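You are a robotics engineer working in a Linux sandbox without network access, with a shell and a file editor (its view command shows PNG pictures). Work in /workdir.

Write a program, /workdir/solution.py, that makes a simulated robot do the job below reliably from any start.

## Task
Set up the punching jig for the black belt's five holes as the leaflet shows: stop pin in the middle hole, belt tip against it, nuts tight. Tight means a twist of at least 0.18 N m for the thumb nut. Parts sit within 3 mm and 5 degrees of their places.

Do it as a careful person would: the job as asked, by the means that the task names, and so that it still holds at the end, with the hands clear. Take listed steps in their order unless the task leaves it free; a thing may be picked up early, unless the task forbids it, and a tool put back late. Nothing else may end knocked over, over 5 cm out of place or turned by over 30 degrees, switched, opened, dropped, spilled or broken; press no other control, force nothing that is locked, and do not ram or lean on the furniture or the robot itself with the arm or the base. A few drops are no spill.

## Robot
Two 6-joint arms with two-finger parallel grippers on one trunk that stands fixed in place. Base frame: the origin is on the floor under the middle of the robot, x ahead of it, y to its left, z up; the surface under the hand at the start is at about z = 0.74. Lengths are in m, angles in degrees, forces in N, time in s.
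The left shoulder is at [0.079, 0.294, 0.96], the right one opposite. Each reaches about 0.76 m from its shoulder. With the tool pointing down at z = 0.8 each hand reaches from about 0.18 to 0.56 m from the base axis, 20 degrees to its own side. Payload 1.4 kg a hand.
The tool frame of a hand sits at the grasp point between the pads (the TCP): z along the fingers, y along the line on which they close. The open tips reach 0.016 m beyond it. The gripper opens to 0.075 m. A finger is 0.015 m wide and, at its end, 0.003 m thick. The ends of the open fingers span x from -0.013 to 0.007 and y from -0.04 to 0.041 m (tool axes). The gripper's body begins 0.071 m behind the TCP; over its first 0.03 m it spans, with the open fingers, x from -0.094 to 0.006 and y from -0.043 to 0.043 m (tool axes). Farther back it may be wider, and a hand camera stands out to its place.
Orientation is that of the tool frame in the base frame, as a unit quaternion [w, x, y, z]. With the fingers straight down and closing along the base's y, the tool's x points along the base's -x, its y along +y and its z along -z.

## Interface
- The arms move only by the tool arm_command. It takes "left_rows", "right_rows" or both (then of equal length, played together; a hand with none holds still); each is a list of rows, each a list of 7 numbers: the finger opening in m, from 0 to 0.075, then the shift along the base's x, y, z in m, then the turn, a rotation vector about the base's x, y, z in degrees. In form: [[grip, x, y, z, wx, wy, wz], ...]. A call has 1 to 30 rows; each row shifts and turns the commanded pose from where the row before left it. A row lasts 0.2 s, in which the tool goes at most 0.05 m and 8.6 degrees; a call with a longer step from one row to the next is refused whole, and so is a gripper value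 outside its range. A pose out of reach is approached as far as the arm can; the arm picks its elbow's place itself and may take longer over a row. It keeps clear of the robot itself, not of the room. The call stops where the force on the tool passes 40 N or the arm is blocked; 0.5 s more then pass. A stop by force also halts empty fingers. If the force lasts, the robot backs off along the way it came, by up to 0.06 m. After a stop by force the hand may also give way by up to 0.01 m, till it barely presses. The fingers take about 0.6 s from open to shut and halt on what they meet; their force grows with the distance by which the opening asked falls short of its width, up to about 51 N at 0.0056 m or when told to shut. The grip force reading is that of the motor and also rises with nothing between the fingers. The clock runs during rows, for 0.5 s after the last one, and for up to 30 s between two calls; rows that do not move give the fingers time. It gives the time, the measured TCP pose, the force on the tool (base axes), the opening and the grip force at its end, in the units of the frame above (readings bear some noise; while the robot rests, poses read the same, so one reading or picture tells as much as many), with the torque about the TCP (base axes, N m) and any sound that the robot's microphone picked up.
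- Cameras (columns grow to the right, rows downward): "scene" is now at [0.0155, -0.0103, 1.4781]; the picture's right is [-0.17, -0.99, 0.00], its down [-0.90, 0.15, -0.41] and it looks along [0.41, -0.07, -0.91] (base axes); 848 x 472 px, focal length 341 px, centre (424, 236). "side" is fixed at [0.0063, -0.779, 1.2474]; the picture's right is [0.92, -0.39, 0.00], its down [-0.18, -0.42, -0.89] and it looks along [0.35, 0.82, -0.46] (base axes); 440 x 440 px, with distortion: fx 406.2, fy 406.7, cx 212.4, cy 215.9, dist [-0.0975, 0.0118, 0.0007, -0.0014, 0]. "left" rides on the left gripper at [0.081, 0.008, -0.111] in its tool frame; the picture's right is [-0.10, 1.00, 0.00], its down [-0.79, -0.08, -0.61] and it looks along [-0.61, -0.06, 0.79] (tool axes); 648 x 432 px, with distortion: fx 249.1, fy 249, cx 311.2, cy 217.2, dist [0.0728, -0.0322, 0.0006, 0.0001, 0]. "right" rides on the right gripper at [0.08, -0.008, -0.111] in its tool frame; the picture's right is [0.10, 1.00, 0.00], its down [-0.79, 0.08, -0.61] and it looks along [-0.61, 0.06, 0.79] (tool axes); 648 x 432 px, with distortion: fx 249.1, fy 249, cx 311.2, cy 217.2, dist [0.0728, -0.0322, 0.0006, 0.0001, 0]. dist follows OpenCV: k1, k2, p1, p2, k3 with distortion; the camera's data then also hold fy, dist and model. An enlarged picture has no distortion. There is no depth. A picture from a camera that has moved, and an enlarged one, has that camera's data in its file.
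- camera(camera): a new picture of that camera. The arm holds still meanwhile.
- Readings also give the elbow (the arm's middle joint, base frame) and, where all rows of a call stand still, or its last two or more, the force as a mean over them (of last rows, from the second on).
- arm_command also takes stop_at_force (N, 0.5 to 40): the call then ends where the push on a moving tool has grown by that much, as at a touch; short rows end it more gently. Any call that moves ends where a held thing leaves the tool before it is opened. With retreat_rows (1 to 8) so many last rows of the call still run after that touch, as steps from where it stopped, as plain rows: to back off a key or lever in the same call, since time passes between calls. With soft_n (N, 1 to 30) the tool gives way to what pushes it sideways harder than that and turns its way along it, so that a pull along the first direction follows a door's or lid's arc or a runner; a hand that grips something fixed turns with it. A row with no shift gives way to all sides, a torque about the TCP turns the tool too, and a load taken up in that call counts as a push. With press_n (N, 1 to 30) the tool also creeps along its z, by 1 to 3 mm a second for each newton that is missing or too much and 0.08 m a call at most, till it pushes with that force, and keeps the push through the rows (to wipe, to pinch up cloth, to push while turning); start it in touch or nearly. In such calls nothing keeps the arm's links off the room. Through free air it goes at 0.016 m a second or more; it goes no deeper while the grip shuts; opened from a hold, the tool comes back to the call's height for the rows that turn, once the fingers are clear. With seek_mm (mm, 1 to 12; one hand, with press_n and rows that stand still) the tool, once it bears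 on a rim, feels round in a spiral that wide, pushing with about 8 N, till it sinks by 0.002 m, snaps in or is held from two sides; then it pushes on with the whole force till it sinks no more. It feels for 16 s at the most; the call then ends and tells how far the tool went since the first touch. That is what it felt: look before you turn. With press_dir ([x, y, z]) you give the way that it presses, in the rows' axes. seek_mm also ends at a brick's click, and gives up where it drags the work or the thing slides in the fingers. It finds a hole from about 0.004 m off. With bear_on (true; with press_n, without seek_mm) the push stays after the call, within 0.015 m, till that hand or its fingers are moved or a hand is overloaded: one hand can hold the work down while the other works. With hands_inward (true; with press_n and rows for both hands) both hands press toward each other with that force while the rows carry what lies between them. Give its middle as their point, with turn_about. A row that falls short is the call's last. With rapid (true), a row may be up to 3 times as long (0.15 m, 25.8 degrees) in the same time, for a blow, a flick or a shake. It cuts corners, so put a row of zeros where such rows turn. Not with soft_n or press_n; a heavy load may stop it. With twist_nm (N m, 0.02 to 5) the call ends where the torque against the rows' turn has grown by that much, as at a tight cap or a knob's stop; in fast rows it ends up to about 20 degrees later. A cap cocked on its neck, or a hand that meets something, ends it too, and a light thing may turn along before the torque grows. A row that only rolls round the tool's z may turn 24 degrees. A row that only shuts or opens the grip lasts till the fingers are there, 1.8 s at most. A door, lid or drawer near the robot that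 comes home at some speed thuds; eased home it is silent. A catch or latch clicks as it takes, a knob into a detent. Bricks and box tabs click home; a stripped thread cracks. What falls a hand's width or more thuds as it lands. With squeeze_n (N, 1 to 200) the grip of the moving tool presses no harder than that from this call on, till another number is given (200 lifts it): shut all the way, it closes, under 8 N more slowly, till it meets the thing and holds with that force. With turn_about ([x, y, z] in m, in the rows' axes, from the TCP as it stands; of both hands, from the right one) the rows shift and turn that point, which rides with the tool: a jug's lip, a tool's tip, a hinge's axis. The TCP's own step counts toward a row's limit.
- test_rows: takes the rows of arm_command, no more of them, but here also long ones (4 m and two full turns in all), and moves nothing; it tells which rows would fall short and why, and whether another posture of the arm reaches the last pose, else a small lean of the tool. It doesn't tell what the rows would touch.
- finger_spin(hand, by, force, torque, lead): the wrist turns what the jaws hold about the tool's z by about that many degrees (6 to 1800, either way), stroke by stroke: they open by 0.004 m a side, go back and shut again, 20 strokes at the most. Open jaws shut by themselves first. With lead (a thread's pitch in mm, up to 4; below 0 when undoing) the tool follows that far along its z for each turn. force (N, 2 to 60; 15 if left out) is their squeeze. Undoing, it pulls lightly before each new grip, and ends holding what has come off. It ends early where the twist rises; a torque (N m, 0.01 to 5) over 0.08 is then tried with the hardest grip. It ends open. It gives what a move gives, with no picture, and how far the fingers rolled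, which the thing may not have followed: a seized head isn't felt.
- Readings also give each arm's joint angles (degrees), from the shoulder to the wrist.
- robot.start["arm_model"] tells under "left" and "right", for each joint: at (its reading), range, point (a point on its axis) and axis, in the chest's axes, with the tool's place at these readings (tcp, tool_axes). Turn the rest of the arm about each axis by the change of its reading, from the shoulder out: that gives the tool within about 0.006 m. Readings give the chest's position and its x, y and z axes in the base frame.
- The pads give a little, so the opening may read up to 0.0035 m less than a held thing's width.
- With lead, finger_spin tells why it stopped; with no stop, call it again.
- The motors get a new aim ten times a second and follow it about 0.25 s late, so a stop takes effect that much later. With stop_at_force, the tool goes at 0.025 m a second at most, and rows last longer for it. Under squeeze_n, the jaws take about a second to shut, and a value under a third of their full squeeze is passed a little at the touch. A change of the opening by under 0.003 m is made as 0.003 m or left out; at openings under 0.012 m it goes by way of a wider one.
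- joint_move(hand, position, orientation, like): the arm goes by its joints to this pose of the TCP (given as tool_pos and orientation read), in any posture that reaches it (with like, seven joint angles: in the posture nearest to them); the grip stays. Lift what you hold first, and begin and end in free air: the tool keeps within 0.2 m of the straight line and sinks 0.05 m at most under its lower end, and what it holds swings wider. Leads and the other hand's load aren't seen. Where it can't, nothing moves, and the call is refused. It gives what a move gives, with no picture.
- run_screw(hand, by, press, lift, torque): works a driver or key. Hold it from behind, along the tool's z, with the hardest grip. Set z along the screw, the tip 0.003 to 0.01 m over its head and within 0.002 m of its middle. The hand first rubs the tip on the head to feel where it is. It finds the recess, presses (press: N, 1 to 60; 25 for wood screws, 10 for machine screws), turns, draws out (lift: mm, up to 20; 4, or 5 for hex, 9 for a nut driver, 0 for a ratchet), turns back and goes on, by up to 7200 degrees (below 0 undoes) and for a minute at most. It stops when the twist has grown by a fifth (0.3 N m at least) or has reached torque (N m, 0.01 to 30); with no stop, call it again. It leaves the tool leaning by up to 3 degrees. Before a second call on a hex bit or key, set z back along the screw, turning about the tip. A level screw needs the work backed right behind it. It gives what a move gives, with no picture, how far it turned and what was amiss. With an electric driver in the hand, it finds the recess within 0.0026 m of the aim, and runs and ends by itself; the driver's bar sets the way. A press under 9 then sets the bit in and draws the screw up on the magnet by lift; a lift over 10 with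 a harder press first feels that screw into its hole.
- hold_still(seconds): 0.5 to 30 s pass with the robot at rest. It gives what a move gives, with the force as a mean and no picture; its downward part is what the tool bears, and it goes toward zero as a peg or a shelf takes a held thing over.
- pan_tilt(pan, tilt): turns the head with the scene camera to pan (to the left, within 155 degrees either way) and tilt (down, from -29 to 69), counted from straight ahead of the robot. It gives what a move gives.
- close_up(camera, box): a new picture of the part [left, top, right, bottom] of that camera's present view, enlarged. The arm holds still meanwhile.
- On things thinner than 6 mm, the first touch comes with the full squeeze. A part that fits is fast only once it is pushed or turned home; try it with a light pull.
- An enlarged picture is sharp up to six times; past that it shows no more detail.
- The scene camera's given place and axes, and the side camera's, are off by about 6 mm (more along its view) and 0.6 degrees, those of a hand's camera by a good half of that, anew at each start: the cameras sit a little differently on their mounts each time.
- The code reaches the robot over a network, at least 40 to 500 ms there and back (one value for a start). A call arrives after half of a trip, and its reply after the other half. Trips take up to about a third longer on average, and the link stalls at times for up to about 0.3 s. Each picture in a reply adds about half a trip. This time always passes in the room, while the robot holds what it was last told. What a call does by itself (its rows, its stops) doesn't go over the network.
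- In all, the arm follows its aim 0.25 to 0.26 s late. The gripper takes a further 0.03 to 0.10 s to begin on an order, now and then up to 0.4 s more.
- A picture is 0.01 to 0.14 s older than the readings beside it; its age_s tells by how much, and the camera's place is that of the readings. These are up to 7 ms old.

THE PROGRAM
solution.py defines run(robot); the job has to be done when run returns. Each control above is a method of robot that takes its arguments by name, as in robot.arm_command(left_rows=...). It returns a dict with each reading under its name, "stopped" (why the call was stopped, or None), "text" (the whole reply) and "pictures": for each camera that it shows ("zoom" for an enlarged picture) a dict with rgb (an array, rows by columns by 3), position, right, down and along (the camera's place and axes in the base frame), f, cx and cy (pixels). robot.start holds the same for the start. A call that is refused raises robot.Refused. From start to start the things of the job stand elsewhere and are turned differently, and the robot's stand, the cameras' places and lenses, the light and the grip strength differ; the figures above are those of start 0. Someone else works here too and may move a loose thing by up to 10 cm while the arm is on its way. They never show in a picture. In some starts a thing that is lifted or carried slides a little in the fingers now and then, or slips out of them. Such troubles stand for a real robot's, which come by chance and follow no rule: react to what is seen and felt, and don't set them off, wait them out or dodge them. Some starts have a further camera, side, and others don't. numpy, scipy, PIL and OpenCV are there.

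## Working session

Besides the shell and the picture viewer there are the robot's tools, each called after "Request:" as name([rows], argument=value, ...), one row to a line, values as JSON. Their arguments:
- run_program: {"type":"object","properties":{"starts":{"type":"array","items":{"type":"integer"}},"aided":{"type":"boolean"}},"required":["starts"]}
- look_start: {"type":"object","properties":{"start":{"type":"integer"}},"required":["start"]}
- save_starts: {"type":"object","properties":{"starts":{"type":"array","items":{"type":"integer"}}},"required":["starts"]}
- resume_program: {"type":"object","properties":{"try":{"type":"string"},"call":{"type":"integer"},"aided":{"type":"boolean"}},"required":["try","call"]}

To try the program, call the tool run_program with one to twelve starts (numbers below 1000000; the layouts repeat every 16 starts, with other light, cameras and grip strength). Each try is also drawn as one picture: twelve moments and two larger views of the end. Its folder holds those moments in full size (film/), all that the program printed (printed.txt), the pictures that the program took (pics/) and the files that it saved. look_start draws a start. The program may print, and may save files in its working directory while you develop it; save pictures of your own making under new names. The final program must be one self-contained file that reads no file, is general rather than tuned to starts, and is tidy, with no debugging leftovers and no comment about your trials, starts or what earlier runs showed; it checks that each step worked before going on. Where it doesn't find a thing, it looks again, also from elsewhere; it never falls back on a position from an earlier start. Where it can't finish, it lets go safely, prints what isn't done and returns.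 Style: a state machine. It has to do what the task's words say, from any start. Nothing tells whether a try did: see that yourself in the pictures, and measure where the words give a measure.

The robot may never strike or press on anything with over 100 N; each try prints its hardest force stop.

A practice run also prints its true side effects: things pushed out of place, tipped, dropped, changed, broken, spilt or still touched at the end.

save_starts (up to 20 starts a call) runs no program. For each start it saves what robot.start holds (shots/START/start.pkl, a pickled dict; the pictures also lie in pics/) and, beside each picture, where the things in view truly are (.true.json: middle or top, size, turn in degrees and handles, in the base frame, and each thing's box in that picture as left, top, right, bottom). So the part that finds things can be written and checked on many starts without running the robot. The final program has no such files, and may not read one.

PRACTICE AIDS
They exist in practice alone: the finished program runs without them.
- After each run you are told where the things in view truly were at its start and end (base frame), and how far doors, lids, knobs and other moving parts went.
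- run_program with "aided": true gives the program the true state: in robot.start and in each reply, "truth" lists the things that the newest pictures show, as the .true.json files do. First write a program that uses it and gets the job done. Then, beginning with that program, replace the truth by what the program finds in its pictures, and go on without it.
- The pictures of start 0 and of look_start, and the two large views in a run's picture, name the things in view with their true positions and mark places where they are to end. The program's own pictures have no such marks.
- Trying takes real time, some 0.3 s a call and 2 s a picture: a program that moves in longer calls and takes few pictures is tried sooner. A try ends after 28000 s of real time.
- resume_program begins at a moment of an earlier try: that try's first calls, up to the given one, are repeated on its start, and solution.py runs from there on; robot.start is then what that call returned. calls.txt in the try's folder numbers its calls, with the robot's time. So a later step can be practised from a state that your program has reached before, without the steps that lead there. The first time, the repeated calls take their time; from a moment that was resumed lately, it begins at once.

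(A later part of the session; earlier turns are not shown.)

```bash
cd /workdir && cat src/d_kin.py src/e_arm.py
```

```text
# ---------------------------------------------------------------- the arms' geometry

SHOULDER_Z = 0.96
SHOULDER_OUT = 0.02
UPPER_ARM = 0.264
FOREARM = np.array([0.245, 0.0, 0.06])
WRIST_DROP = 0.074
WRIST_TO_TCP = np.array([-0.044, 0.0, -0.1663])
DOWN = np.diag([-1.0, 1.0, -1.0, 1.0])
# swing, shoulder, elbow, wrist pitch, wrist lean, roll
JOINT_LOW = np.array([-110.0, -40.0, 20.0, -86.0, -86.0, -117.0])
JOINT_HIGH = np.array([110.0, 116.0, 160.0, 87.0, 86.0, 117.0])
JOINT_AXES = (2, 1, 1, 1, 0, 2)


def arm_base(side):
    return np.array([0.06, 0.3 if side == "left" else -0.3, SHOULDER_Z])


def arm_frames(side, q):
    """The frame after each joint, and the tool's."""
    links = (arm_base(side), (SHOULDER_OUT, 0, 0), (0, 0, UPPER_ARM), FOREARM, (0, 0, -WRIST_DROP), (0, 0, 0))
    frames, T = [], np.eye(4)
    for link, axis, angle in zip(links, JOINT_AXES, q - np.array([0, 0, 90, 90, 0, 0])):
        T = T @ pose(link, rotation(np.eye(3)[axis] * angle * DEG))
        frames.append(T)
    return frames + [T @ pose(WRIST_TO_TCP) @ DOWN]


def joints_for(side, T):
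    """The joint angles for a tool pose; beyond reach, the elbow's angle lies under its range."""
    rot = T[:3, :3] @ DOWN[:3, :3]
    wrist = T[:3, 3] - rot @ WRIST_TO_TCP - arm_base(side)
    swing = np.arctan2(wrist[1], wrist[0])
    rot = rotation((0, 0, -swing)) @ rot
    pitch = np.arctan2(rot[0, 2], rot[2, 2])
    lean, roll = -np.arcsin(np.clip(rot[1, 2], -1, 1)), np.arctan2(rot[1, 0], rot[1, 1])
    out = np.hypot(wrist[0], wrist[1]) - SHOULDER_OUT + WRIST_DROP * np.sin(pitch)
    up = wrist[2] + WRIST_DROP * np.cos(pitch)
    fore = norm(FOREARM)
    cosine = (out ** 2 + up ** 2 - UPPER_ARM ** 2 - fore ** 2) / (2 * UPPER_ARM * fore)
    bend = np.arccos(np.clip(cosine, -1, 1))
    shoulder = np.arctan2(out, up) - np.arctan2(fore * np.sin(bend), UPPER_ARM + fore * np.cos(bend))
    elbow = bend + np.arctan2(FOREARM[2], FOREARM[0]) - 2 * max(cosine - 1, 0)
    return np.array([swing, shoulder, elbow, np.pi + pitch - shoulder - elbow, lean, roll]) / DEG


def joint_margin(q):
    """Degrees that the nearest joint keeps from the end of its range; at a nearly straight elbow they count less."""
    return min((q - JOINT_LOW).min(), (JOINT_HIGH - q).min(), (q[2] - JOINT_LOW[2]) ** 2 / 50)


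def sweep(side, A, B, count):
    """Tool poses from A to B round the arm's base, with the wrist turning within its range."""
    def coordinates(T):
        q, p = joints_for(side, T), T[:3, 3] - arm_base(side)
        return np.array([np.arctan2(p[1], p[0]) / DEG, np.hypot(p[0], p[1]), T[2, 3],
                         q[0], q[1] + q[2] + q[3] - 180, q[4], q[5]])

    poses = []
    for bearing, out, z, swing, pitch, lean, roll in np.linspace(coordinates(A), coordinates(B), count + 1)[1:]:
        p = arm_base(side) + out * np.array([np.cos(bearing * DEG), np.sin(bearing * DEG), 0])
        poses.append(shift(p[0], p[1], z) @ turn("z", swing) @ turn("y", pitch) @ turn("x", lean)
                     @ turn("z", roll) @ DOWN)
    return poses


def levers(side, q):
    """The lever in m by which the hand's weight turns each joint."""
    frames = arm_frames(side, q)
    weight = apply(frames[-1], (-0.044, 0, -0.11))
    arms = [(weight - T[:3, 3], T[:3, axis]) for T, axis in zip(frames, JOINT_AXES)]
    return np.array([r[0] * a[1] - r[1] * a[0] for r, a in arms])


# ---------------------------------------------------------------- the robot

class Trouble(Exception):
    """A step did not go as planned."""


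class Link:
    """Passes calls on to the robot and keeps its newest readings."""

    def __init__(self, robot):
        self.robot, self.readings = robot, robot.start

    def call(self, control, **arguments):
        try:
            reply = getattr(self.robot, control)(**arguments)
        except self.robot.Refused as refusal:
            raise Trouble(f"{control} was refused: {refusal}")
        if "left_tool_pos" in reply:
            self.readings = reply
        return reply

    def close_up(self, camera, whole, points, most=6.0):
        """An enlarged picture that holds the points; whole is the camera's full view."""
        uv = np.clip(whole.project(points), 0, whole.size)
        low, high = uv.min(0) - 6, uv.max(0) + 6
        size = whole.size * np.clip(((high - low) / whole.size).max(), 1 / most, 0.98)
        corner = np.clip((low + high - size) / 2, 0, whole.size - size)
        area = [int(v) for v in (*corner, *(corner + size))]
        return self.call("close_up", camera=camera, box=area)["pictures"]["zoom"]


# What makes the true hand and its camera differ from the readings: the joints' zeros, their sag for
# each metre of lever, the camera's seat, the arm's stand, and play that changes as the arm moves.
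ZEROS, SAG, SEAT, STAND, PLAY = (slice(6 * k, 6 * k + 6) for k in range(5))
STEP_UNITS = np.repeat([MM, DEG], 3)
ERROR_MEAN = np.r_[np.zeros(6), 0, 0.8, 1.5, 4, 10, 0, np.zeros(18)]
ERROR_SPREAD = np.r_[1, 1, 1, 2.5, 2.5, 3, 0, 1, 2, 3, 4, 0, 3, 3, 5.5, 0.2, 0.2, 0.2,
                     10, 10, 2.5, 0.05, 0.05, 0.5, 0.7, 0.7, 0.6, 0.13, 0.13, 0.15]
BENCH_MIDDLE = shift(0.45, 0, TABLE)
ROW_LENGTH, ROW_TURN, ROWS_PER_CALL = 0.03, 7.0, 30


def camera_seat(side):
    s = 1 if side == "left" else -1
    axes = np.array([[-0.1 * s, 1, 0], [-0.79, -0.078 * s, -0.612], [-0.61, -0.061 * s, 0.79]]).T
    return pose((0.0805, 0.008 * s, -0.111), Rotation.from_matrix(axes).as_matrix()) @ turn("y", -0.13)


def row_between(A, B):
    return np.r_[B[:3, 3] - A[:3, 3], rotation_vector(B[:3, :3] @ A[:3, :3].T) / DEG]


class Arm:
    """One arm, moved in true poses; a Kalman filter learns its errors from what its camera sees."""

    def __init__(self, link, side):
        self.link, self.side = link, side
        self.error, self.cov = ERROR_MEAN.copy(), np.diag(ERROR_SPREAD ** 2)
        self.whole = View(link.robot.start["pictures"][side])
        self.nominal_seat = camera_seat(side)
        self.grip = FULL_OPENING
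        self.failures = []  # tool poses at which a step went wrong

    def read(self, name):
        return np.asarray(self.link.readings[f"{self.side}_{name}"], float)

    @property
    def reading(self):
        return pose(self.read("tool_pos"), Rotation.from_quat(np.roll(self.read("orientation"), -1)).as_matrix())

    @property
    def opening(self):
        return float(self.read("grip_width"))

    @property
    def tool(self):
        return self.tool_by(self.error)

    @property
    def body(self):
        return hand_solids(self.opening), self.tool

    @property
    def camera(self):
        return self.tool @ self.seat_by(self.error)

    def seat_by(self, error):
        return self.nominal_seat @ nudge(error[SEAT] * STEP_UNITS)

    def stand_by(self, error):
        return BENCH_MIDDLE @ nudge(error[STAND] * STEP_UNITS) @ inv(BENCH_MIDDLE)

    def pose_at(self, q, error):
        q = q + error[ZEROS] + error[SAG] * levers(self.side, q)
        return self.stand_by(error) @ arm_frames(self.side, q)[-1] @ nudge(error[PLAY] * STEP_UNITS)

    def tool_by(self, error):
        return self.pose_at(joints_for(self.side, self.reading), error)

    def joints_at(self, T):
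        """The joint readings at which the tool truly has that pose."""
        error = self.error
        q = joints_for(self.side, inv(self.stand_by(error)) @ T @ inv(nudge(error[PLAY] * STEP_UNITS)))
        return q - error[ZEROS] - error[SAG] * levers(self.side, q - error[ZEROS])

    def reading_at(self, T):
        q = np.clip(self.joints_at(T), JOINT_LOW, JOINT_HIGH)
        return arm_frames(self.side, q)[-1] @ inv(self.pose_at(q, self.error)) @ T

    def margin(self, T):
        return joint_margin(joints_for(self.side, inv(self.stand_by(self.error)) @ T) - self.error[ZEROS])

    def within_reach(self, T, margin=2):
        """The pose, or the one near it that the joints allow."""
        if self.margin(T) > margin:
            return T
        q = np.clip(self.joints_at(T), JOINT_LOW + margin + (0, 0, 8, 0, 0, 0), JOINT_HIGH - margin)
        return self.pose_at(q, self.error)

    def allows(self, T):
        """Whether the robot, which keeps at a distance from itself, would let the tool come down to that pose."""
        T = shift(-4 * MM) @ T
        path = sweep(self.side, self.tool, self.within_reach(shift(0.05, 0, 0.18) @ T), 5) + [raised(T, 0.03), T]
        readings = [self.reading] + [self.reading_at(T) for T in path]
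        rows = [[0.04, *row_between(A, B).tolist()] for A, B in zip(readings, readings[1:])]
        short = re.search(r"fall short: row ([\d, ]+)", self.link.call("test_rows", **{f"{self.side}_rows": rows})["text"])
        return not short or max(map(int, re.findall(r"\d+", short[1]))) < len(rows) - 1

    # -- seeing

    def look(self, points, most=6.0):
        self.whole.camera = self.camera
        return View(self.link.close_up(self.side, self.whole, points, most), self.whole.camera)

    def learn(self, views, solids, placed, others=()):
        """Fit something whose pose is known; placed(error) is that pose in the camera's frame."""
        known = placed(self.error)
        H = np.stack([step_of(inv(known) @ placed(self.error + 0.01 * e)) for e in np.eye(len(self.error))], 1) / 0.01
        expected = H @ self.cov @ H.T + spread(0.12, 0.03)
        T = self.camera @ known
        found = fit(views, solids, T, expected, others)
        if found.quality > SEEN:
            gain = self.cov @ H.T @ inv(expected)
            self.error = self.error + gain @ step_of(inv(T) @ found.pose)
            self.cov = self.cov - gain @ (expected - found.cov) @ gain.T
            for view in views:
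                view.camera = self.camera
        return found.quality > SEEN

    def learn_from(self, views, solids, T, others=()):
        return self.learn(views, solids, lambda error: inv(self.tool_by(error) @ self.seat_by(error)) @ T, others)

    def learn_seat(self):
        """The fingers in the picture tell how the camera sits; the first look at them is a coarse one."""
        most = 1.5 if self.cov[SEAT, SEAT].trace() > 10 else 6
        view = self.look(apply(self.tool, [(0, s * 0.05, z) for s in SIGNS for z in (0.03, -0.025)]), most)
        fingers = finger_solids(self.opening, "finger", FINGER_BLADE)
        return self.learn([view], fingers, lambda error: inv(self.seat_by(error)))

    def loosen(self, share):
        """Forget that share of what is known of the play."""
        keep = np.ones(len(self.error))
        keep[PLAY] = np.sqrt(1 - share)
        self.error = self.error * keep
        self.cov = self.cov * np.outer(keep, keep) + np.diag((1 - keep ** 2) * ERROR_SPREAD ** 2)

    # -- moving

    def send(self, rows, **options):
        """Run rows of (shift, turn); the reason is returned if the robot stops them."""
        before = self.reading
        rows = [[float(v) for v in (self.grip, *row)] for row in rows]
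        stopped = None
        while rows and not stopped:
            stopped = self.link.call("arm_command", **{f"{self.side}_rows": rows[:ROWS_PER_CALL]}, **options)["stopped"]
            rows = rows[ROWS_PER_CALL:]
        distance, angle = gap(before, self.reading)
        self.loosen(1 - np.exp(-0.04 - distance / 0.08 - angle / 25))
        return stopped

    def drive(self, path, length=ROW_LENGTH, **options):
        """Shift the arm's aim as from the path's first pose through the others."""
        rows, readings = [], [self.reading_at(T) for T in path]
        for A, B in zip(readings, readings[1:]):
            distance, angle = gap(A, B)
            count = int(max(distance / length, angle / ROW_TURN)) + 1
            rows += [row_between(A, B) / count] * count
        return self.send(rows + [np.zeros(6)], **options)

    def move(self, path, length=ROW_LENGTH):
        """Go through free air along the poses."""
        stopped = self.drive([self.tool] + path, length)
        if stopped:
            raise Trouble(f"the {self.side} arm was stopped: {stopped}")

    def glide(self, T, length=ROW_LENGTH):
        A = self.tool
        distance, angle = gap(A, T)
        count = int(max(distance / length, angle / ROW_TURN) * 1.05) + 1
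        self.move([blend(A, T, (k + 1) / count) for k in range(count)], length)

    def settle(self, T, within=0.7 * MM, length=ROW_LENGTH):
        """Go straight to the pose and correct by the readings till the tool rests there."""
        for _ in range(4):
            distance, angle = norm((T - self.tool)[:3, 3] * (1, 1, 0.5)), gap(self.tool, T)[1]
            if distance < within and angle < within / MM * 0.7:
                break
            self.glide(T if distance > 2 * MM or angle > 2 else blend(self.tool, T, 0.7), length)

    def step(self, T):
        """Shift the aim as far as the pose is from the tool; how far the tool fell short of that is returned."""
        self.move([T])
        return (T - self.tool)[:3, 3]

    def lower(self, T, rim=0.0, floor=0.0):
        """Go down toward the pose in short steps till the tool bears on something or is at `floor` over it.

        The tool is steered till it is at `rim` over the pose. Its height over the pose is returned.
        """
        forces, lags = [self.read("ft_force")[2]], [0.0]
        while (height := self.tool[2, 3] - T[2, 3]) > floor + 0.6 * MM:
            clear = min(abs(height - rim + MM) - 2 * MM, height - 2 * MM if floor < 0 else height - floor)
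            aim = blend(self.tool, raised(T, height), 0.4 * (height > rim))
            lags.append(lags[-1] - self.step(raised(aim, -np.clip(clear, 1.5 * MM, 5 * MM)))[2])
            forces.append(self.read("ft_force")[2])
            lag, push = lags[-1] - max(min(lags[-8:]), 0), forces[-1] - np.median(forces[:-1])
            if lag > 6.5 * MM or (lag > 2.2 * MM and push > 4):
                height = self.tool[2, 3] - T[2, 3]
                self.step(raised(self.tool, lag - MM))
                break
        return height

    def seek(self):
        """Feel round for the hole, pressing lightly."""
        self.send([np.zeros(6)] * 2, press_n=6, seek_mm=3, press_dir=[0, 0, -1])

    def set_grip(self, opening, **options):
        self.grip = float(np.clip(opening, 0, FULL_OPENING))
        return self.send([np.zeros(6)] * 2, **options)

    def parking_pose(self):
        s = 1 if self.side == "left" else -1
        return shift(0.14, 0.55 * s, 0.98) @ turn("z", 60 * s) @ DOWN


def swing(side, A, B):
    """The sweep from A to B in steps of one row."""
    for count in itertools.count(1):
        path = sweep(side, A, B, count)
        steps = np.array([gap(a, b) for a, b in zip([A] + path, path)])
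        if np.all(steps < (0.95 * ROW_LENGTH, 0.95 * ROW_TURN)):
            return path
```

```bash
cd /workdir && cat src/f_bench.py src/g_plan.py
```

```text
# ---------------------------------------------------------------- the bench

class Thing:
    """A part of the job. seat: its place in the jig's frame. pose: where it was last seen, if anywhere."""

    def __init__(self, kind, x, y, z):
        self.kind, self.seat = kind, shift(x * MM, y * MM, z * MM)
        self.pose = self.last_pose = None
        self.placed = False
        self.twist = 0.0
        self.tries = 0

    @property
    def done(self):
        return self.placed and (self.kind is not NUT or self.twist >= TIGHT_ENOUGH)

    @property
    def body(self):
        return self.kind.solids, self.pose


def things_in_order():
    guide_top = BLOCK_TOP + 28
    belt_top = BED_TOP + 3.4
    return [Thing(PAD, 0, 0, PLATE_TOP + 5),
            Thing(PIN, STOP_X, 0, BED_TOP + 5),
            Thing(BELT, STOP_X + 8 + 126, 0, BED_TOP + 30),
            Thing(GUIDE, 0, 0, guide_top - 14),
            *(Thing(NUT, x, y, guide_top + 7) for x, y in STUDS),
            *(Thing(PUNCH, HOLE_PITCH * k, 0, belt_top + 36) for k in range(-2, 3)),
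            Thing(BAR, 0, 0, belt_top + 72 + 2)]


class Relief:
    """The height of all that stands on the table, on a grid of 1 mm."""

    CORNER, SHAPE = np.array([-0.1, -0.9]), (1000, 1800)
    TIGHT, ROOMY = 1, 6

    def __init__(self, clutter, bodies):
        self.height = cv2.resize(clutter, self.SHAPE[::-1], interpolation=cv2.INTER_NEAREST)
        for solids, T in bodies:
            for solid in solids:
                if not solid.flat:
                    self.add(solid.moved(T))
        self.widened = {side: cv2.dilate(self.height, cv2.getStructuringElement(cv2.MORPH_ELLIPSE, (2 * side + 1,) * 2))
                        for side in (self.TIGHT, self.ROOMY)}

    def cells(self, points):
        return np.clip(((points[:, :2] - self.CORNER) / MM + 0.5).astype(int), 0, np.array(self.SHAPE) - 1).T

    def add(self, solid):
        i, j = self.cells(solid.corners)
        area = np.s_[i.min():i.max() + 1, j.min():j.max() + 1]
        x, y = np.mgrid[area] * MM + self.CORNER[:, None, None]
        top, bottom = np.full(x.shape, 9.0), np.zeros(x.shape)
        for a, b, c, d in solid.planes:
            z = -(a * x + b * y + d) / (c if abs(c) > 1e-6 else 1e-6)
            top, bottom = (top, np.maximum(bottom, z)) if c < -1e-6 else (np.minimum(top, z), bottom)
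        self.height[area] = np.maximum(self.height[area], np.where(top >= bottom, top, 0))

    def room(self, points, side):
        """How far the points could sink before one came within `side` mm of something."""
        return (points[:, 2] - self.widened[side][tuple(self.cells(points))]).min()


def clutter_in(view, known):
    """Heights, on a grid of 4 mm, of whatever the view shows beside the table and the known bodies."""
    tone = cv2.GaussianBlur(view.tone, (0, 0), 0.7) - table_tone(view)
    other = ((np.abs(tone[..., 1]) > 0.1) | (np.abs(tone[..., 2]) > 0.16)).astype(np.uint8)
    for solids, T in known:
        other &= 1 - cv2.dilate(silhouette(view, solids, T, np.zeros(2), view.size), np.ones((7, 7), np.uint8))
    other = cv2.morphologyEx(other, cv2.MORPH_OPEN, np.ones((3, 3), np.uint8))
    other = cv2.morphologyEx(other, cv2.MORPH_CLOSE, np.ones((7, 7), np.uint8))
    x, y = (np.indices(np.array(Relief.SHAPE) // 4) + 0.5) * 4 * MM + Relief.CORNER[:, None, None]
    height = np.zeros(x.shape, np.float32)
    alive = np.flatnonzero((x > 0.21) & ((np.abs(y) < 0.55) | (x > 0.36)))
    for z in np.arange(0.005, 0.3, 0.01):
        uv = np.clip(view.project(np.c_[x.flat[alive], y.flat[alive], np.full(len(alive), TABLE + z)]), 0, view.size - 1)
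        alive = alive[other[uv[:, 1].round().astype(int), uv[:, 0].round().astype(int)] > 0]
        height.flat[alive] = z
    height = np.where(height > 0.08, height, 0.02 * (height > 0))
    for board in boards_in((height > 0.08) & (x < 0.8)):
        height = np.where(board, np.minimum(0.02 + 4 * MM * EASEL_SLOPE * np.cumsum(board, axis=0), 0.3), height)
    return (TABLE + height).astype(np.float32)


def boards_in(tall):
    """Masks of the tall patches that are so wide as to be leaflets, which lean back on their easels."""
    count, labels, patches, _ = cv2.connectedComponentsWithStats(cv2.dilate(tall.astype(np.uint8), np.ones((1, 13))))
    for k in range(1, count):
        if patches[k, cv2.CC_STAT_WIDTH] * 4 * MM > 0.35:
            hull = cv2.convexHull(cv2.findNonZero((tall & (labels == k)).astype(np.uint8)))
            yield cv2.fillConvexPoly(np.zeros(tall.shape, np.uint8), hull, 1)


def at_rest(kind, T):
    """The pose made level if it is nearly one in which the thing rests; a round thing gets a level y."""
    for rest in kind.rests:
        across = np.cross(T[:3, 2], UP)
        if kind.round and norm(across) > 0.2:
            T = pose(T[:3, 3], np.c_[np.cross(-unit(across), T[:3, 2]), -unit(across), T[:3, 2]])
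        level = pose(T[:3, 3]) @ turn("z", heading(T @ inv(rest))) @ pose(rot=rest[:3, :3])
        if gap(level, T)[1] < 4:
            over = T[2, 3] - TABLE - rest[2, 3]
            return raised(level, -over) if over < 2.5 * MM else level
    return T


class Bench:
    """Where everything is, as the scene camera shows it."""

    def __init__(self, link):
        self.link = link
        self.things = things_in_order()
        self.jig = None
        self.furniture = {}
        self.whole, self.tiles, self.clutter = None, [], None
        self.earlier = []  # the tiles from when nothing was missing
        self.mistakes = []  # (kind, pose) of what turned out to be something else

    def goal(self, thing):
        """Where the thing belongs; the punches and the bar go by where the guide has come to sit."""
        guide = next(other for other in self.things if other.kind is GUIDE)
        if thing.kind in (PUNCH, BAR) and guide.placed:
            return guide.pose @ inv(guide.seat) @ thing.seat
        return self.jig @ thing.seat

    def assembly(self, but=None):
        """The jig with what has been put on it, in the jig's frame."""
        return JIG.solids + [solid.moved(inv(self.jig) @ thing.pose) for thing in self.things
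                             if thing.placed and thing is not but for solid in thing.kind.solids]

    def loose_bodies(self, but=None):
        return [(kind.solids, T) for kind, T in self.furniture.items()] + [(TRUNK, np.eye(4))] + [
            thing.body for thing in self.things if thing.pose is not None and not thing.placed and thing is not but]

    def bodies(self, but=None):
        return self.loose_bodies(but) + ([] if self.jig is None else [(self.assembly(but), self.jig)])

    def relief(self, but=None):
        return Relief(self.clutter, self.bodies(but))

    def look(self, points, most=5.0):
        return View(self.link.close_up("scene", self.whole, points, most), self.whole.camera)

    def take_pictures(self):
        self.whole = View(self.link.call("camera", camera="scene")["pictures"]["scene"], self.whole and self.whole.camera)
        self.tiles = [self.look([(x, y + side, TABLE) for x in (0.13, 0.72) for side in (-0.2, 0.2)])
                      for y in (0.27, -0.3)]

    def trust(self, kind, T):
        """Less than 1 for a pose that is upside down, or like one that a hand's camera has refuted."""
        refuted = sum(other is kind and gap(T, wrong)[0] < 0.015 and T[:3, 2] @ wrong[:3, 2] > 0.7
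                      for other, wrong in self.mistakes)
        return 0.8 ** (refuted + (T[2, 2] < -0.5))

    def best_fit(self, kind, guesses, look, mm=(3, 3, 1.5), degrees=(0.5, 0.5, 4), hand=()):
        """The pose of the guess that fits best in an enlarged picture, or None."""
        known = self.bodies() + list(hand)
        best, best_worth, view = None, FOUND, None
        guesses = [(self.trust(kind, T) * (1 + score) / 2, T) for score, T in guesses]
        for promise, T in sorted(guesses, key=lambda guess: -guess[0])[:12]:
            if promise < (best_worth if best is None else (1 + best_worth) / 2):
                break
            corners = apply(T, kind.skin)
            if view is None or not view.inside(view.project(corners), 12).all():
                view = look(np.vstack([corners + 0.012, corners - 0.012]))
            found = fit([view], kind.solids, T, world_spread(T, mm, degrees), known)
            if promise * found.quality > best_worth:
                best, best_worth = found.pose, promise * found.quality
        return best

    def find(self, kind, views, look, hand=(), **doubts):
        """The pose of a thing of that kind that isn't known yet, by its colour, or None."""
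        guesses = [guess for view in views for guess in search_colour(view, kind, self.bodies() + list(hand))]
        return self.best_fit(kind, guesses, look, hand=hand, **doubts)

    def find_anew(self, kind):
        """The pose of a thing of that kind where the pictures have changed, or None."""
        guesses = [guess for tile, earlier in zip(self.tiles, self.earlier)
                   for guess in search(tile, change(tile, earlier), kind, kind.solids, self.bodies())]
        return self.best_fit(kind, guesses, self.look, (3, 3, 3), (4, 4, 5))

    def find_jig(self):
        """The jig lies flat on the table, which also tells how the camera is off."""
        self.whole, self.jig, self.furniture, self.earlier = None, None, {}, []
        self.take_pictures()
        seen = self.find(JIG, self.tiles, self.look, mm=(3, 3, 8))
        if seen is None:
            raise Trouble("the jig is not to be seen")
        self.jig = shift(*seen[:2, 3], TABLE) @ turn("z", heading(seen))
        for view in [self.whole] + self.tiles:
            view.camera = self.jig @ inv(seen) @ view.camera

    def find_furniture(self):
        for kind in (RACK, HOLDER):
            seen = self.find(kind, self.tiles, self.look)
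            if seen is not None:
                self.furniture[kind] = at_rest(kind, seen)
        if RACK not in self.furniture:
            raise Trouble("the rack is not to be seen")
        holes = [self.furniture[RACK] @ shift(RACK_PITCH * k * MM, 0, 42 * MM) for k in range(-2, 3)]
        holes.sort(key=lambda T: gap(T, self.jig)[0])
        for thing, T in zip((thing for thing in self.things if thing.kind is PUNCH), holes):
            thing.pose = T

    def still_there(self, thing):
        """Whether the pictures show the thing where it was, or can't show that place."""
        tile = min(self.tiles, key=lambda tile: norm(tile.project(thing.pose[:3, 3]) - tile.centre))
        found = fit([tile], thing.kind.solids, thing.pose, world_spread(thing.pose, (2, 2, 1), (0.3, 0.3, 1)),
                    self.bodies(thing))
        return found.quality > SEEN or found.count < 25

    def survey(self):
        """Bring the places of the loose things up to date."""
        self.take_pictures()
        loose = [thing for thing in self.things if not thing.placed]
        for thing in loose:
            if thing.pose is not None and thing.kind is not PUNCH and not self.still_there(thing):
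                thing.pose = None
        lost = False
        for thing in loose:
            if thing.pose is None:
                seen = None
                if thing.last_pose is not None:
                    seen = self.best_fit(thing.kind, [(0.7, thing.last_pose), (0.7, self.goal(thing))], self.look)
                    seen = self.find_anew(thing.kind) if seen is None else seen
                seen = self.find(thing.kind, self.tiles, self.look) if seen is None else seen
                thing.pose = None if seen is None else at_rest(thing.kind, seen)
                lost |= seen is None and thing.last_pose is not None
        self.earlier = self.earlier if lost else self.tiles
        self.clutter = clutter_in(self.whole, self.bodies())


# ---------------------------------------------------------------- planning

# grip: the tool's pose in the thing's frame. source, target: the thing's pose, turned to suit that grip.
Transfer = namedtuple("Transfer", "arm grip source opening target final")
Hold = namedtuple("Hold", "arm grip cost")
Option = namedtuple("Option", "worth hold pose opening")
TILTS = (0, -10, 10, -20, 20, -30, 30, -35, 38, -43, 45, -52, 52, 60)
HOVER = 0.04  # from this height over its work the hand is wide open
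LETTING_GO = 5 * MM
NUT_OPENING = 36 * MM
RING_STEP = 6


@functools.cache
def grips_for(kind, rough=False):
    """(cost, grip) of the ways to hold a thing. A tilt below zero lowers the fingers' heels.

    Rough grips only serve to shift a thing on the table: they may lean, or take a round thing end over.
    """
    flips = (0,) if len(kind.turns) > 1 else (0, 180)
    tilts, leans = TILTS, (0,)
    if rough:
        tilts, leans = (TILTS + (90, -90, 135, -135), leans) if kind.round else (tilts, (0, -7, 7, -13, 13))
    grips, skin = [], hand_skin(kind.width + 14 * MM)
    for (rank, pinch), flip, tilt, lean in itertools.product(enumerate(kind.pinches), flips, tilts, leans):
        upright_grip = pose(pinch) @ turn("z", flip) @ DOWN @ turn("y", -tilt) @ pose(-PINCH)
        fouls = any(solid.touches(apply(upright_grip, skin), 2 * MM) for solid in kind.solids)
        misses = pinch[2] + kind.width / 2 * np.tan(abs(lean) * DEG) > kind.skin[:, 2].max() + MM
        if not fouls and not misses:
            cost = 0.12 * rank + 0.02 * min(abs(tilt), abs(abs(tilt) - 90)) + 0.08 * abs(lean)
            grips.append((cost, pose(pinch) @ turn("x", lean) @ pose(-pinch) @ upright_grip))
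    return grips


def off_trunk(points, margin=0.014):
    """The shift ahead that takes the points clear of the trunk."""
    near = points[(np.abs(points[:, 1]) < TRUNK_SIDE + margin) & (points[:, 2] < TRUNK_TOP + margin)]
    return shift(np.max(TRUNK_EDGE + margin - near[:, 0], initial=0))


def hovering(T, height):
    """The tool's pose that high over T, with room for the fingers to open."""
    T = raised(T, height)
    return off_trunk(apply(T, OPEN_HAND)) @ T


def from_above(T):
    return T[2, 2] < -0.4 and abs(T[2, 1]) < 0.25


def rate(arm, T, rise, relief, skins):
    """(worth, opening) of working with the tool at T and up to `rise` above it, or None if it can't be."""
    if not from_above(T):
        return None
    margin = arm.margin(T)
    if margin < 3 or (margin := min(margin, arm.margin(raised(T, rise)))) < 3:
        return None
    failures = sum(np.abs((T - other) * (1, 1, 1, 10)).max() < 0.13 for other in arm.failures)
    for rank, (opening, skin) in enumerate(skins if failures < 2 else ()):
        points = apply(T, skin)
        if relief.room(points, Relief.TIGHT) > 1.2 * MM:
            if relief.room(apply(hovering(T, HOVER), OPEN_HAND), Relief.ROOMY) < 3 * MM:
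                return None
            roomy = relief.room(points, Relief.ROOMY) > 1.2 * MM
            return 0.05 * min(margin, 15) + 0.5 * roomy - 0.3 * rank - 1.5 * failures, opening
    return None


def options_at(kind, T, rise, relief, extras, holds):
    """For each hold, the best turn of the thing at T for it, or None."""
    skins = [(kind.width + extra, hand_skin(kind.width + extra)) for extra in extras]
    found = []
    for hold in holds:
        rated = ((rate(hold.arm, T @ turned @ hold.grip, rise, relief, skins), T @ turned) for turned in kind.turns)
        found.append(max((Option(rating[0], hold, turned, rating[1]) for rating, turned in rated if rating),
                         key=lambda option: option.worth, default=None))
    return found


def best_pair(picks, places, final):
    """(worth, transfer) of the best hold that serves at both ends, or None."""
    pairs = [(a.worth + b.worth - a.hold.cost, Transfer(a.hold.arm, a.hold.grip, a.pose, a.opening, b.pose, final))
             for a, b in zip(picks, places) if a and b]
    return max(pairs, key=lambda pair: pair[0], default=None)


def free_spots(kind, rest, relief):
    """Poses in which the thing can be laid down between the arms."""
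    for x, y, yaw in itertools.product(np.arange(0.26, 0.52, 0.05), np.arange(-0.3, 0.31, 0.05),
                                       range(0, 360 if abs(rest[2, 2]) < 0.5 else 360 // len(kind.turns), 30)):
        T = shift(x, y, TABLE) @ turn("z", yaw) @ rest
        points = apply(T, kind.skin[::3])
        if all(relief.room(points + (a, b, 0), Relief.ROOMY) > -MM for a in (-0.01, 0.01) for b in (-0.01, 0.01)):
            yield T


def plan_transfer(arms, thing, goal, relief):
    """The best way to take the thing to its goal, or else to a spot from which it can be taken there."""
    kind = thing.kind

    def holds(rough):
        return [Hold(arm, grip, cost) for arm in arms for cost, grip in grips_for(kind, rough)]

    def picks(T, among):
        return options_at(kind, T, HOVER, relief, (14 * MM, 7 * MM), among)

    def places(T, among, entry=0.0):
        return options_at(kind, T, entry + 0.015, relief, (LETTING_GO,), among)

    def shortlist(options, rest):
        def works_at_rest(option):
            tools = (rest @ turned @ option.hold.grip for turned in kind.turns)
            return any(from_above(T) and apply(T, hand_skin(kind.width))[:, 2].min() > 1.2 * MM for T in tools)

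        ranked = sorted((option for option in options if option), key=lambda option: option.hold.cost - option.worth)
        return list(itertools.islice(filter(works_at_rest, ranked), 6))

    def relays(starts, ends, rest):
        for spot in free_spots(kind, rest, relief) if starts and ends else ():
            down = best_pair(starts, places(spot, [option.hold for option in starts]), False)
            up = down and best_pair(picks(spot, [option.hold for option in ends]), ends, True)
            if up:
                yield down[0] + up[0] - gap(spot, thing.pose)[0], down[1]

    at_goal = places(goal, holds(False), kind.entry)
    best = best_pair(picks(thing.pose, holds(False)), at_goal, True)
    at_source = [] if best else picks(thing.pose, holds(True))
    for rest in kind.rests:
        best = best or max(relays(shortlist(at_source, rest), shortlist(at_goal, rest), rest),
                           key=lambda pair: pair[0], default=None)


def plan_strokes(arms, nut, relief):
    """The arm and its tool poses, clockwise round the nut, for the longest stroke that is handy."""
    skins = [(NUT_OPENING, hand_skin(NUT_OPENING))]
    best, best_worth = None, -np.inf
    for arm, (cost, grip) in itertools.product(arms, grips_for(NUT)):
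        ring = [pose(nut[:3, 3]) @ turn("z", -yaw) @ grip for yaw in range(0, 360, RING_STEP)]
        ratings = [rate(arm, T, 0.03, relief, skins) for T in ring]
        for usable, run in itertools.groupby(zip(ring * 2, ratings * 2), lambda pair: pair[1] is not None):
            run = list(run)
            for first in range(max(len(run) - 25, 1) if usable and len(run) > 5 else 0):
                poses, rated = zip(*run[first:first + 26])
                worth = np.mean([rating[0] for rating in rated]) + 0.08 * len(poses) - cost
                if worth > best_worth:
                    best, best_worth = (arm, list(poses)), worth
    if best is None:
        raise Trouble("no hand can turn the nut")
    return best


def route(arm, goal, skin, relief):
    """Legs (up, across, down) from the tool's pose to the goal, on which the skin keeps clear."""
    start = arm.tool

    def above(T, level):
        T = raised(T, max(level - T[2, 3], 0))
        return arm.within_reach(shift(max(0.24 - T[0, 3], 0) * (abs(T[1, 3]) < 0.5)) @ T, 4)

    def drawn_in(T):
        out = T[:3, 3] - arm_base(arm.side)
        return arm.within_reach(shift(*out[:2] * min(0.33 / norm(out[:2]) - 1, 0)) @ T, 4)

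    best, best_room = None, -np.inf
    for rise, inward in itertools.product(np.arange(0, 0.14, 0.015), (False, True)):
        level = max(start[2, 3], goal[2, 3]) + rise
        stops = [above(start, level), above(goal, level)]
        stops[1:1] = [drawn_in(T) for T in stops] if inward else []
        across = [arm.within_reach(T) for A, B in zip(stops, stops[1:]) for T in swing(arm.side, A, B)]
        dense = [blend(A, B, share) for A, B in zip([stops[0]] + across, across) for share in (0, 0.33, 0.67, 1)]
        room = min(relief.room(apply(T, skin), Relief.ROOMY) for T in dense)
        if room > best_room:
            best, best_room = (stops[0], across), room
        if room > 0.014:
            break
    if best_room < 0.002:
        raise Trouble(f"the {arm.side} arm has no clear way")
    return best


def travel(arm, goal, skin, relief):
    top, across = route(arm, goal, skin, relief)
    if gap(arm.tool, top)[0] > 2 * MM:
        arm.glide(top, 0.02)
    arm.move(across)
    arm.settle(arm.within_reach(goal), 2 * MM, 0.02)
```

```bash
cd /workdir && cat src/h_job.py
```

```text
# ---------------------------------------------------------------- the job

MOST_TROUBLES, MOST_TRIES = 40, 12
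BELT_GAP = 6 * MM
HEAD_POSES = ((0, 57), (-15, 57), (15, 57), (0, 50), (0, 64))


def vantage(arm, point, relief, unlike=(), distance=0.12):
    """A pose from which the hand's camera sees the point, turned away from the poses in `unlike`."""
    options = []
    for yaw, tilt, lean in itertools.product(range(0, 360, 20), (-30, -15, 0, 15, 30), (-25, 0, 25)):
        T = pose(point) @ turn("z", yaw) @ DOWN @ turn("y", tilt) @ turn("x", lean) @ shift(-0.02, 0, -distance)
        eye = (T @ arm.nominal_seat)[:3, 3]
        if eye[0] > 0.24 and arm.margin(T) > 10 and arm.margin(raised(T, 0.03)) > 3 \
                and relief.room(apply(T, OPEN_HAND), Relief.ROOMY) > 0.03:
            novelty = min([gap(T, other)[1] for other in unlike] + [85])
            effort = np.abs(joints_for(arm.side, T) - joints_for(arm.side, arm.tool)).max()
            options.append((novelty - 0.3 * (abs(tilt) + abs(lean)) - 0.05 * effort, T))
    if not options:
        raise Trouble(f"the {arm.side} arm can't look there")
    return max(options, key=lambda option: option[0])[1]


def level_like(T, like, kind):
    """The seen pose T, but tilted as `like` is and, for a round thing, turned about its axis as that is."""
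    if kind.round and abs(like[2, 2]) > 0.9:
        return pose(T[:3, 3], like[:3, :3])
    axis = 2 if kind.round else 0
    yaw = np.arctan2(T[1, axis], T[0, axis]) - np.arctan2(like[1, axis], like[0, axis])
    return pose(T[:3, 3], rotation(UP * yaw) @ like[:3, :3])


def depth_of(kind, T, tool):
    """How far the fingers reach down past the top of a thing at T."""
    return apply(T, kind.skin)[:, 2].max() - apply(tool, FINGER_SKIN)[:, 2].min()


def between_pads(held, grip, pivoted=True):
    """The thing's pose in the tool's frame once the pads have centred and squared it."""
    step = step_of(pose(-PINCH) @ held @ grip @ pose(PINCH)) * (1, 0, 1, 0, pivoted, 0)
    return pose(PINCH) @ nudge(step) @ pose(-PINCH) @ inv(grip)


class Job:
    """The state machine: each state does its step and returns the next state."""

    def __init__(self, robot):
        self.link = Link(robot)
        self.arms = [Arm(self.link, side) for side in ("left", "right")]
        self.bench = Bench(self.link)
        self.arm = self.thing = self.transfer = self.relief = None
        self.held = None  # the carried thing's pose in the tool's frame
        self.ring = None  # the tool's poses in a stroke round a nut
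        self.lost_at = None  # where the hand was at the last trouble
        self.strokes = 0
        self.troubles = 0

    def run(self, state=None):
        state = state or self.prepare
        while state:
            try:
                state = state()
            except Exception as trouble:
                print(f"{state.__name__}: {trouble}")
                self.troubles += 1
                state = self.recover if self.troubles < MOST_TROUBLES + 4 else self.report

    # -- getting to know the bench and the arms

    def prepare(self):
        for arm in self.arms:
            arm.move(swing(arm.side, arm.tool, arm.parking_pose()))
        pan, tilt = HEAD_POSES[self.troubles]
        self.link.call("pan_tilt", pan=pan, tilt=tilt)
        self.bench.find_jig()
        self.bench.find_furniture()
        self.bench.survey()
        return self.calibrate

    def calibrate(self):
        relief = self.bench.relief()
        for arm in self.arms:
            self.take_arm(arm)
            used, seats, jigs = [], 0, 0
            while len(used) < 8 and (jigs < 4 or seats < 2):
                used.append(vantage(arm, self.bench.jig[:3, 3], relief, used))
                travel(arm, used[-1], OPEN_HAND, relief)
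                seats += arm.learn_seat()
                jigs += self.sight_jig(arm, [arm.look(apply(self.bench.jig, JIG.skin))])
            if jigs < 4:
                raise Trouble(f"the {arm.side} hand's camera does not find the jig")
        return self.survey

    def park(self, arm):
        if gap(arm.tool, arm.parking_pose())[0] > 0.03:
            travel(arm, arm.parking_pose(), hand_skin(arm.opening), self.bench.relief())

    def take_arm(self, arm):
        self.arm = arm
        for other in self.arms:
            if other is not arm:
                self.park(other)

    def sight_jig(self, arm, views):
        if self.held is None:
            others = self.bench.loose_bodies()
        else:
            others = self.bench.loose_bodies(self.thing) + [(self.thing.kind.solids, arm.tool @ self.held)]
        return arm.learn_from(views, self.bench.assembly(), self.bench.jig, others + [arm.body])

    def sight_thing(self, T, mm, degrees, least=SEEN):
        """Fit the thing, lying near T, in a picture of the hand's camera; None if it isn't there."""
        arm, kind = self.arm, self.thing.kind
        points = apply(T, kind.skin)
        view = arm.look(np.vstack([points + 2.5 * mm[0] * MM, points - 2.5 * mm[0] * MM]))
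        found = fit([view], kind.solids, T, world_spread(T, mm, degrees), self.bench.bodies(self.thing) + [arm.body])
        return found.pose if found.quality > least else None

    def sight_held(self, views, mm, degrees):
        arm, kind = self.arm, self.thing.kind
        A = carry_step(inv(self.held) @ pose(PINCH))
        doubt = A @ spread(np.array([mm, 0.3, mm]), np.array([0.3, degrees, 0.3])) @ A.T
        found = fit(views, kind.solids, arm.tool @ self.held, doubt, self.bench.bodies(self.thing) + [arm.body])
        if found.quality > SEEN:
            self.held = inv(arm.tool) @ found.pose

    def survey(self):
        self.take_arm(None)
        self.bench.survey()
        return self.plan

    def scout(self):
        """Look with the hands' cameras where the thing was lost, along the trunk and round the jig."""
        thing, bench = self.thing, self.bench
        spots = [self.lost_at] if thing.last_pose is not None else []
        spots += [(0.19, y) for y in (-0.22, -0.42, -0.02, 0.2, 0.42)]
        spots += [bench.jig[:2, 3] + (x, y) for x in (0.08, -0.08) for y in (-0.32, -0.1, 0.12, 0.32)]
        for x, y in spots:
            arm = self.arms[int(y < 0)]
            self.take_arm(arm)
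            try:
                T = vantage(arm, (x, y, TABLE), self.relief, distance=0.17)
            except Trouble:
                continue
            travel(arm, T, OPEN_HAND, self.relief)
            view = arm.look([(x + a, y + b, TABLE) for a in (-0.2, 0.2) for b in (-0.25, 0.25)])
            seen = bench.find(thing.kind, [view], arm.look, [arm.body])
            if seen is not None:
                thing.pose = at_rest(thing.kind, seen)
                return self.plan
        bench.mistakes.clear()
        raise Trouble(f"the {thing.kind.name} is not to be seen")

    # -- fetching a thing

    def plan(self):
        self.thing = next((thing for thing in self.bench.things if not thing.done), None)
        if self.thing is None or self.given_up():
            return self.report
        self.transfer, self.relief = None, self.bench.relief(self.thing)
        if self.thing.pose is None:
            return self.scout
        if self.thing.placed:
            return self.reach_nut
        self.transfer = plan_transfer(self.arms, self.thing, self.bench.goal(self.thing), self.relief)
        if self.transfer is None:
            for arm in self.arms:
                arm.failures.clear()
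            raise Trouble(f"no way was found to take the {self.thing.kind.name} to its place")
        arm = self.transfer.arm
        for T in (self.transfer.source, self.transfer.target):
            if not arm.allows(T @ self.transfer.grip):
                arm.failures += [T @ self.transfer.grip] * 2
                return self.plan
        self.take_arm(arm)
        return self.approach

    def approach(self):
        arm, thing, transfer = self.arm, self.thing, self.transfer
        source = transfer.source
        low = depth_of(thing.kind, source, source @ transfer.grip) + 6 * MM
        arm.grip = FULL_OPENING
        travel(arm, hovering(source @ transfer.grip, low + 0.035), OPEN_HAND, self.bench.relief())
        for mm, degrees, least in (((6, 6, 1.5), (0.6, 0.6, 5), SEEN), ((1.5, 1.5, 1), (0.5, 0.5, 1.5), CONFIRMED)):
            seen = self.sight_thing(source, mm, degrees, least)
            if seen is None:
                self.bench.mistakes.append((thing.kind, source))
                raise Trouble(f"the {thing.kind.name} is not where it was")
            source = level_like(seen, transfer.source, thing.kind)
            if arm.grip != transfer.opening:
                arm.set_grip(transfer.opening)
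            arm.settle(raised(source @ transfer.grip, low))
        thing.pose = source
        return self.grasp

    def gripping(self):
        return self.arm.grip == 0 and -4.5 * MM < self.arm.opening - self.thing.kind.width < 2.5 * MM

    def shut(self):
        self.arm.set_grip(0, squeeze_n=self.thing.kind.squeeze)
        if not self.gripping():
            raise Trouble(f"the {self.thing.kind.name} is not between the fingers")

    def grasp(self):
        arm, thing, kind = self.arm, self.thing, self.thing.kind
        T = thing.pose @ self.transfer.grip
        short = max(arm.lower(T), 0)
        if short > np.clip(0.6 * depth_of(kind, thing.pose, T), 3 * MM, 6 * MM):
            raise Trouble(f"the fingers can't get down to the {kind.name}")
        self.shut()
        self.held = between_pads(inv(arm.tool) @ raised(thing.pose, short), self.transfer.grip)
        lifted = raised(arm.tool, HOVER)
        arm.move([lifted, off_trunk(apply(thing.pose, kind.skin)) @ lifted], 0.012)
        self.sight_held([arm.look(apply(arm.tool @ self.held, kind.skin))], 1.5, 1.5)
        return self.carry

    # -- putting it in place

    def tool_for(self, height):
        """The tool's pose that holds the thing that high over its target."""
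        target, held = raised(self.transfer.target, height), self.held
        if self.thing.kind is BELT and self.transfer.final:  # it goes down short of the pin, and the bed levels it
            target, held = target @ shift(BELT_GAP), between_pads(held, self.transfer.grip, pivoted=False)
        return target @ inv(held)

    def carry(self):
        arm, kind = self.arm, self.thing.kind
        skin = np.vstack([hand_skin(kind.width), apply(self.held, kind.skin)])
        travel(arm, self.tool_for(kind.entry + 0.015), skin, self.relief)
        return self.align if self.transfer.final else self.insert

    def align(self):
        arm, kind = self.arm, self.thing.kind
        for k in range(4):
            near = apply(self.transfer.target, [(a * 0.07, b * 0.05, 0) for a in SIGNS for b in SIGNS])
            views = [arm.look(near), arm.look(apply(arm.tool @ self.held, kind.skin) - (0, 0, 0.004), 4)]
            self.sight_jig(arm, views)
            self.sight_held(views, *((0.7, 0.7) if k else (3, 4)))
            hover = self.tool_for(kind.entry + 4 * MM)
            if norm((hover - arm.tool)[:3, 3] * (1, 1, 0.3)) < MM and gap(hover, arm.tool)[1] < 0.8:
                break
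            arm.settle(hover, length=0.008)
        return self.insert

    def insert(self):
        arm, kind, final = self.arm, self.thing.kind, self.transfer.final
        rest = THREAD_LENGTH * MM if kind is NUT and final else 0
        seat = self.tool_for(rest)
        height = arm.lower(seat, (kind.entry - rest) * (final or kind.round), -4 * MM)
        if height > 2.5 * MM and kind is not BELT:
            arm.seek()
            height = arm.lower(seat, np.inf, -4 * MM)
        if height > 2.5 * MM and not self.given_up():
            raise Trouble(f"the {kind.name} does not go down into its place")
        return self.slide if kind is BELT and final else self.release

    def slide(self):
        """Let the belt come to lie flat, take it again and push its tip up to the stop pin."""
        arm, way = self.arm, -self.bench.jig[:3, 0]
        arm.set_grip(BELT.width + LETTING_GO)
        self.shut()
        start, lag = arm.tool, 0.0
        while lag < 4 * MM:
            if (arm.tool - start)[:3, 3] @ way > BELT_GAP + 10 * MM:
                raise Trouble("the belt's tip does not meet the stop pin")
            lag += arm.step(pose(1.5 * MM * way) @ arm.tool) @ way
        arm.step(pose((1.5 * MM - lag) * way) @ arm.tool)
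        return self.release

    def withdraw(self):
        self.arm.set_grip(self.thing.kind.width + LETTING_GO)
        self.held = None
        self.arm.move([self.arm.within_reach(over(self.arm.tool, HOVER)) for over in (raised, hovering)], 0.012)
        self.arm.set_grip(FULL_OPENING)

    def release(self):
        thing = self.thing
        thing.pose = self.arm.tool @ self.held
        self.withdraw()
        if self.transfer.final:
            return self.check
        thing.pose, thing.tries = at_rest(thing.kind, self.transfer.target), thing.tries + 1
        return self.survey

    def check(self):
        arm, thing, kind = self.arm, self.thing, self.thing.kind
        goal = raised(self.bench.goal(thing), THREAD_LENGTH * MM * (kind is NUT))
        self.sight_jig(arm, [arm.look(apply(self.bench.jig, JIG.skin))])
        seen = self.sight_thing(goal, (1.5, 1.5, 1.5), (1, 1, 1))
        if seen is not None:
            ray = unit(apply(seen, kind.pinches[0]) - arm.camera[:3, 3])  # the camera is least sure of the distance
            seen = pose(ray * np.clip((goal - seen)[2, 3] / ray[2], -3 * MM, 3 * MM)) @ seen
            thing.pose = level_like(seen, goal, kind)
            thing.placed = gap(thing.pose, goal)[0] < 2.5 * MM and gap(thing.pose, goal)[1] < 3
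        if not thing.placed:
            raise Trouble(f"the {kind.name} does not sit right")
        return self.plan if kind is NUT else self.survey

    # -- screwing a nut down

    def nut_height(self):
        return max(self.thing.pose[2, 3] - self.bench.goal(self.thing)[2, 3], 0)

    def sight_nut(self):
        goal = self.bench.goal(self.thing)
        seen = self.sight_thing(self.thing.pose, (1, 1, 1.5), (1, 1, 1))
        if seen is not None:
            self.thing.pose = raised(goal, seen[2, 3] - goal[2, 3])

    def reach_nut(self):
        arm, self.ring = plan_strokes(self.arms, self.bench.goal(self.thing), self.relief)
        self.take_arm(arm)
        self.strokes = 0
        arm.grip = NUT_OPENING
        travel(arm, raised(self.ring[0], 0.04), hand_skin(NUT_OPENING), self.bench.relief())
        self.sight_jig(arm, [arm.look(apply(self.bench.jig, JIG.skin))])
        arm.settle(raised(self.ring[0], 0.028))
        if arm.lower(raised(self.ring[0], self.nut_height())) > 3 * MM:
            raise Trouble("the fingers can't get down to the thumb nut")
        return self.stroke

    def ring_place(self):
        return int(np.argmin([gap(T, self.arm.tool)[1] for T in self.ring]))

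    def stroke(self):
        """One clockwise stroke; it ends early where the nut comes to bear."""
        arm, nut = self.arm, self.thing
        self.strokes += 1
        self.shut()
        height, lead = self.nut_height(), THREAD_PITCH * MM * RING_STEP / 360
        path = [raised(T, max(height - k * lead, 0)) for k, T in enumerate(self.ring)]
        stopped = arm.drive(path, twist_nm=0.2)
        nut.pose = raised(nut.pose, path[self.ring_place()][2, 3] - path[0][2, 3])
        return self.tighten if stopped else self.regrip

    def regrip(self):
        arm = self.arm
        if self.strokes * len(self.ring) * RING_STEP > 360 * 2 * THREAD_LENGTH / THREAD_PITCH:
            raise Trouble("the thumb nut does not come tight")
        arm.set_grip(NUT_OPENING)
        arm.move([raised(T, self.nut_height()) for T in self.ring[self.ring_place()::-1]])
        if self.strokes % 4 == 0:
            self.sight_nut()
        arm.settle(raised(self.ring[0], self.nut_height()), MM)
        return self.stroke

    def tighten(self):
        """Turn on by small steps, reading the twist."""
        arm, nut = self.arm, self.thing
        axis = pose(self.bench.goal(nut)[:3, 3])
        twists = [0.0]
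        while len(twists) < 20 and self.ring_place() < len(self.ring) - 1 and min(twists[-2:]) < TIGHT:
            arm.step(axis @ turn("z", -2) @ inv(axis) @ arm.tool)
            lever = (arm.tool - axis)[:3, 3]
            twists.append((arm.read("torque") + np.cross(lever, arm.read("ft_force")))[2] - IDLE_TWIST)
        nut.twist = max(map(min, twists, twists[1:]), default=0.0)
        if not nut.done or (nut.twist < TIGHT and len(twists) < 20):
            return self.regrip
        arm.step(axis @ turn("z", 2) @ inv(axis) @ arm.tool)
        self.withdraw()
        self.sight_jig(arm, [arm.look(apply(self.bench.jig, JIG.skin))])
        self.sight_nut()
        if self.nut_height() > 2.5 * MM:
            nut.twist = 0.0
            raise Trouble("the thumb nut binds before it is down")
        return self.survey

    # -- troubles and the end

    def given_up(self):
        return self.troubles >= MOST_TROUBLES or (self.thing is not None and self.thing.tries >= MOST_TRIES)

    def recover(self):
        """Try again with the thing in the hand, put it back, or let go and look anew."""
        arm, thing = self.arm, self.thing
        if thing is None:
            return self.prepare if self.troubles < len(HEAD_POSES) else self.report
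        thing.tries += 1
        if self.held is not None and self.gripping():
            if self.transfer.final and (thing.tries % 3 == 0 or self.given_up()):
                arm.failures.append(self.transfer.target @ self.transfer.grip)
                self.transfer = self.transfer._replace(target=thing.pose, final=False)
            return self.carry
        if self.transfer is not None:
            self.transfer.arm.failures.append(self.transfer.source @ self.transfer.grip)
            self.transfer = None
        if arm is not None:
            self.lost_at = arm.tool[:2, 3]
            self.withdraw()
        if not thing.placed and thing.pose is not None:
            thing.pose, thing.last_pose = None, thing.pose
        return self.survey

    def report(self):
        for thing in self.bench.things:
            if not thing.done:
                print(f"not done: {'tightening' if thing.placed else 'placing'} the {thing.kind.name}")
```

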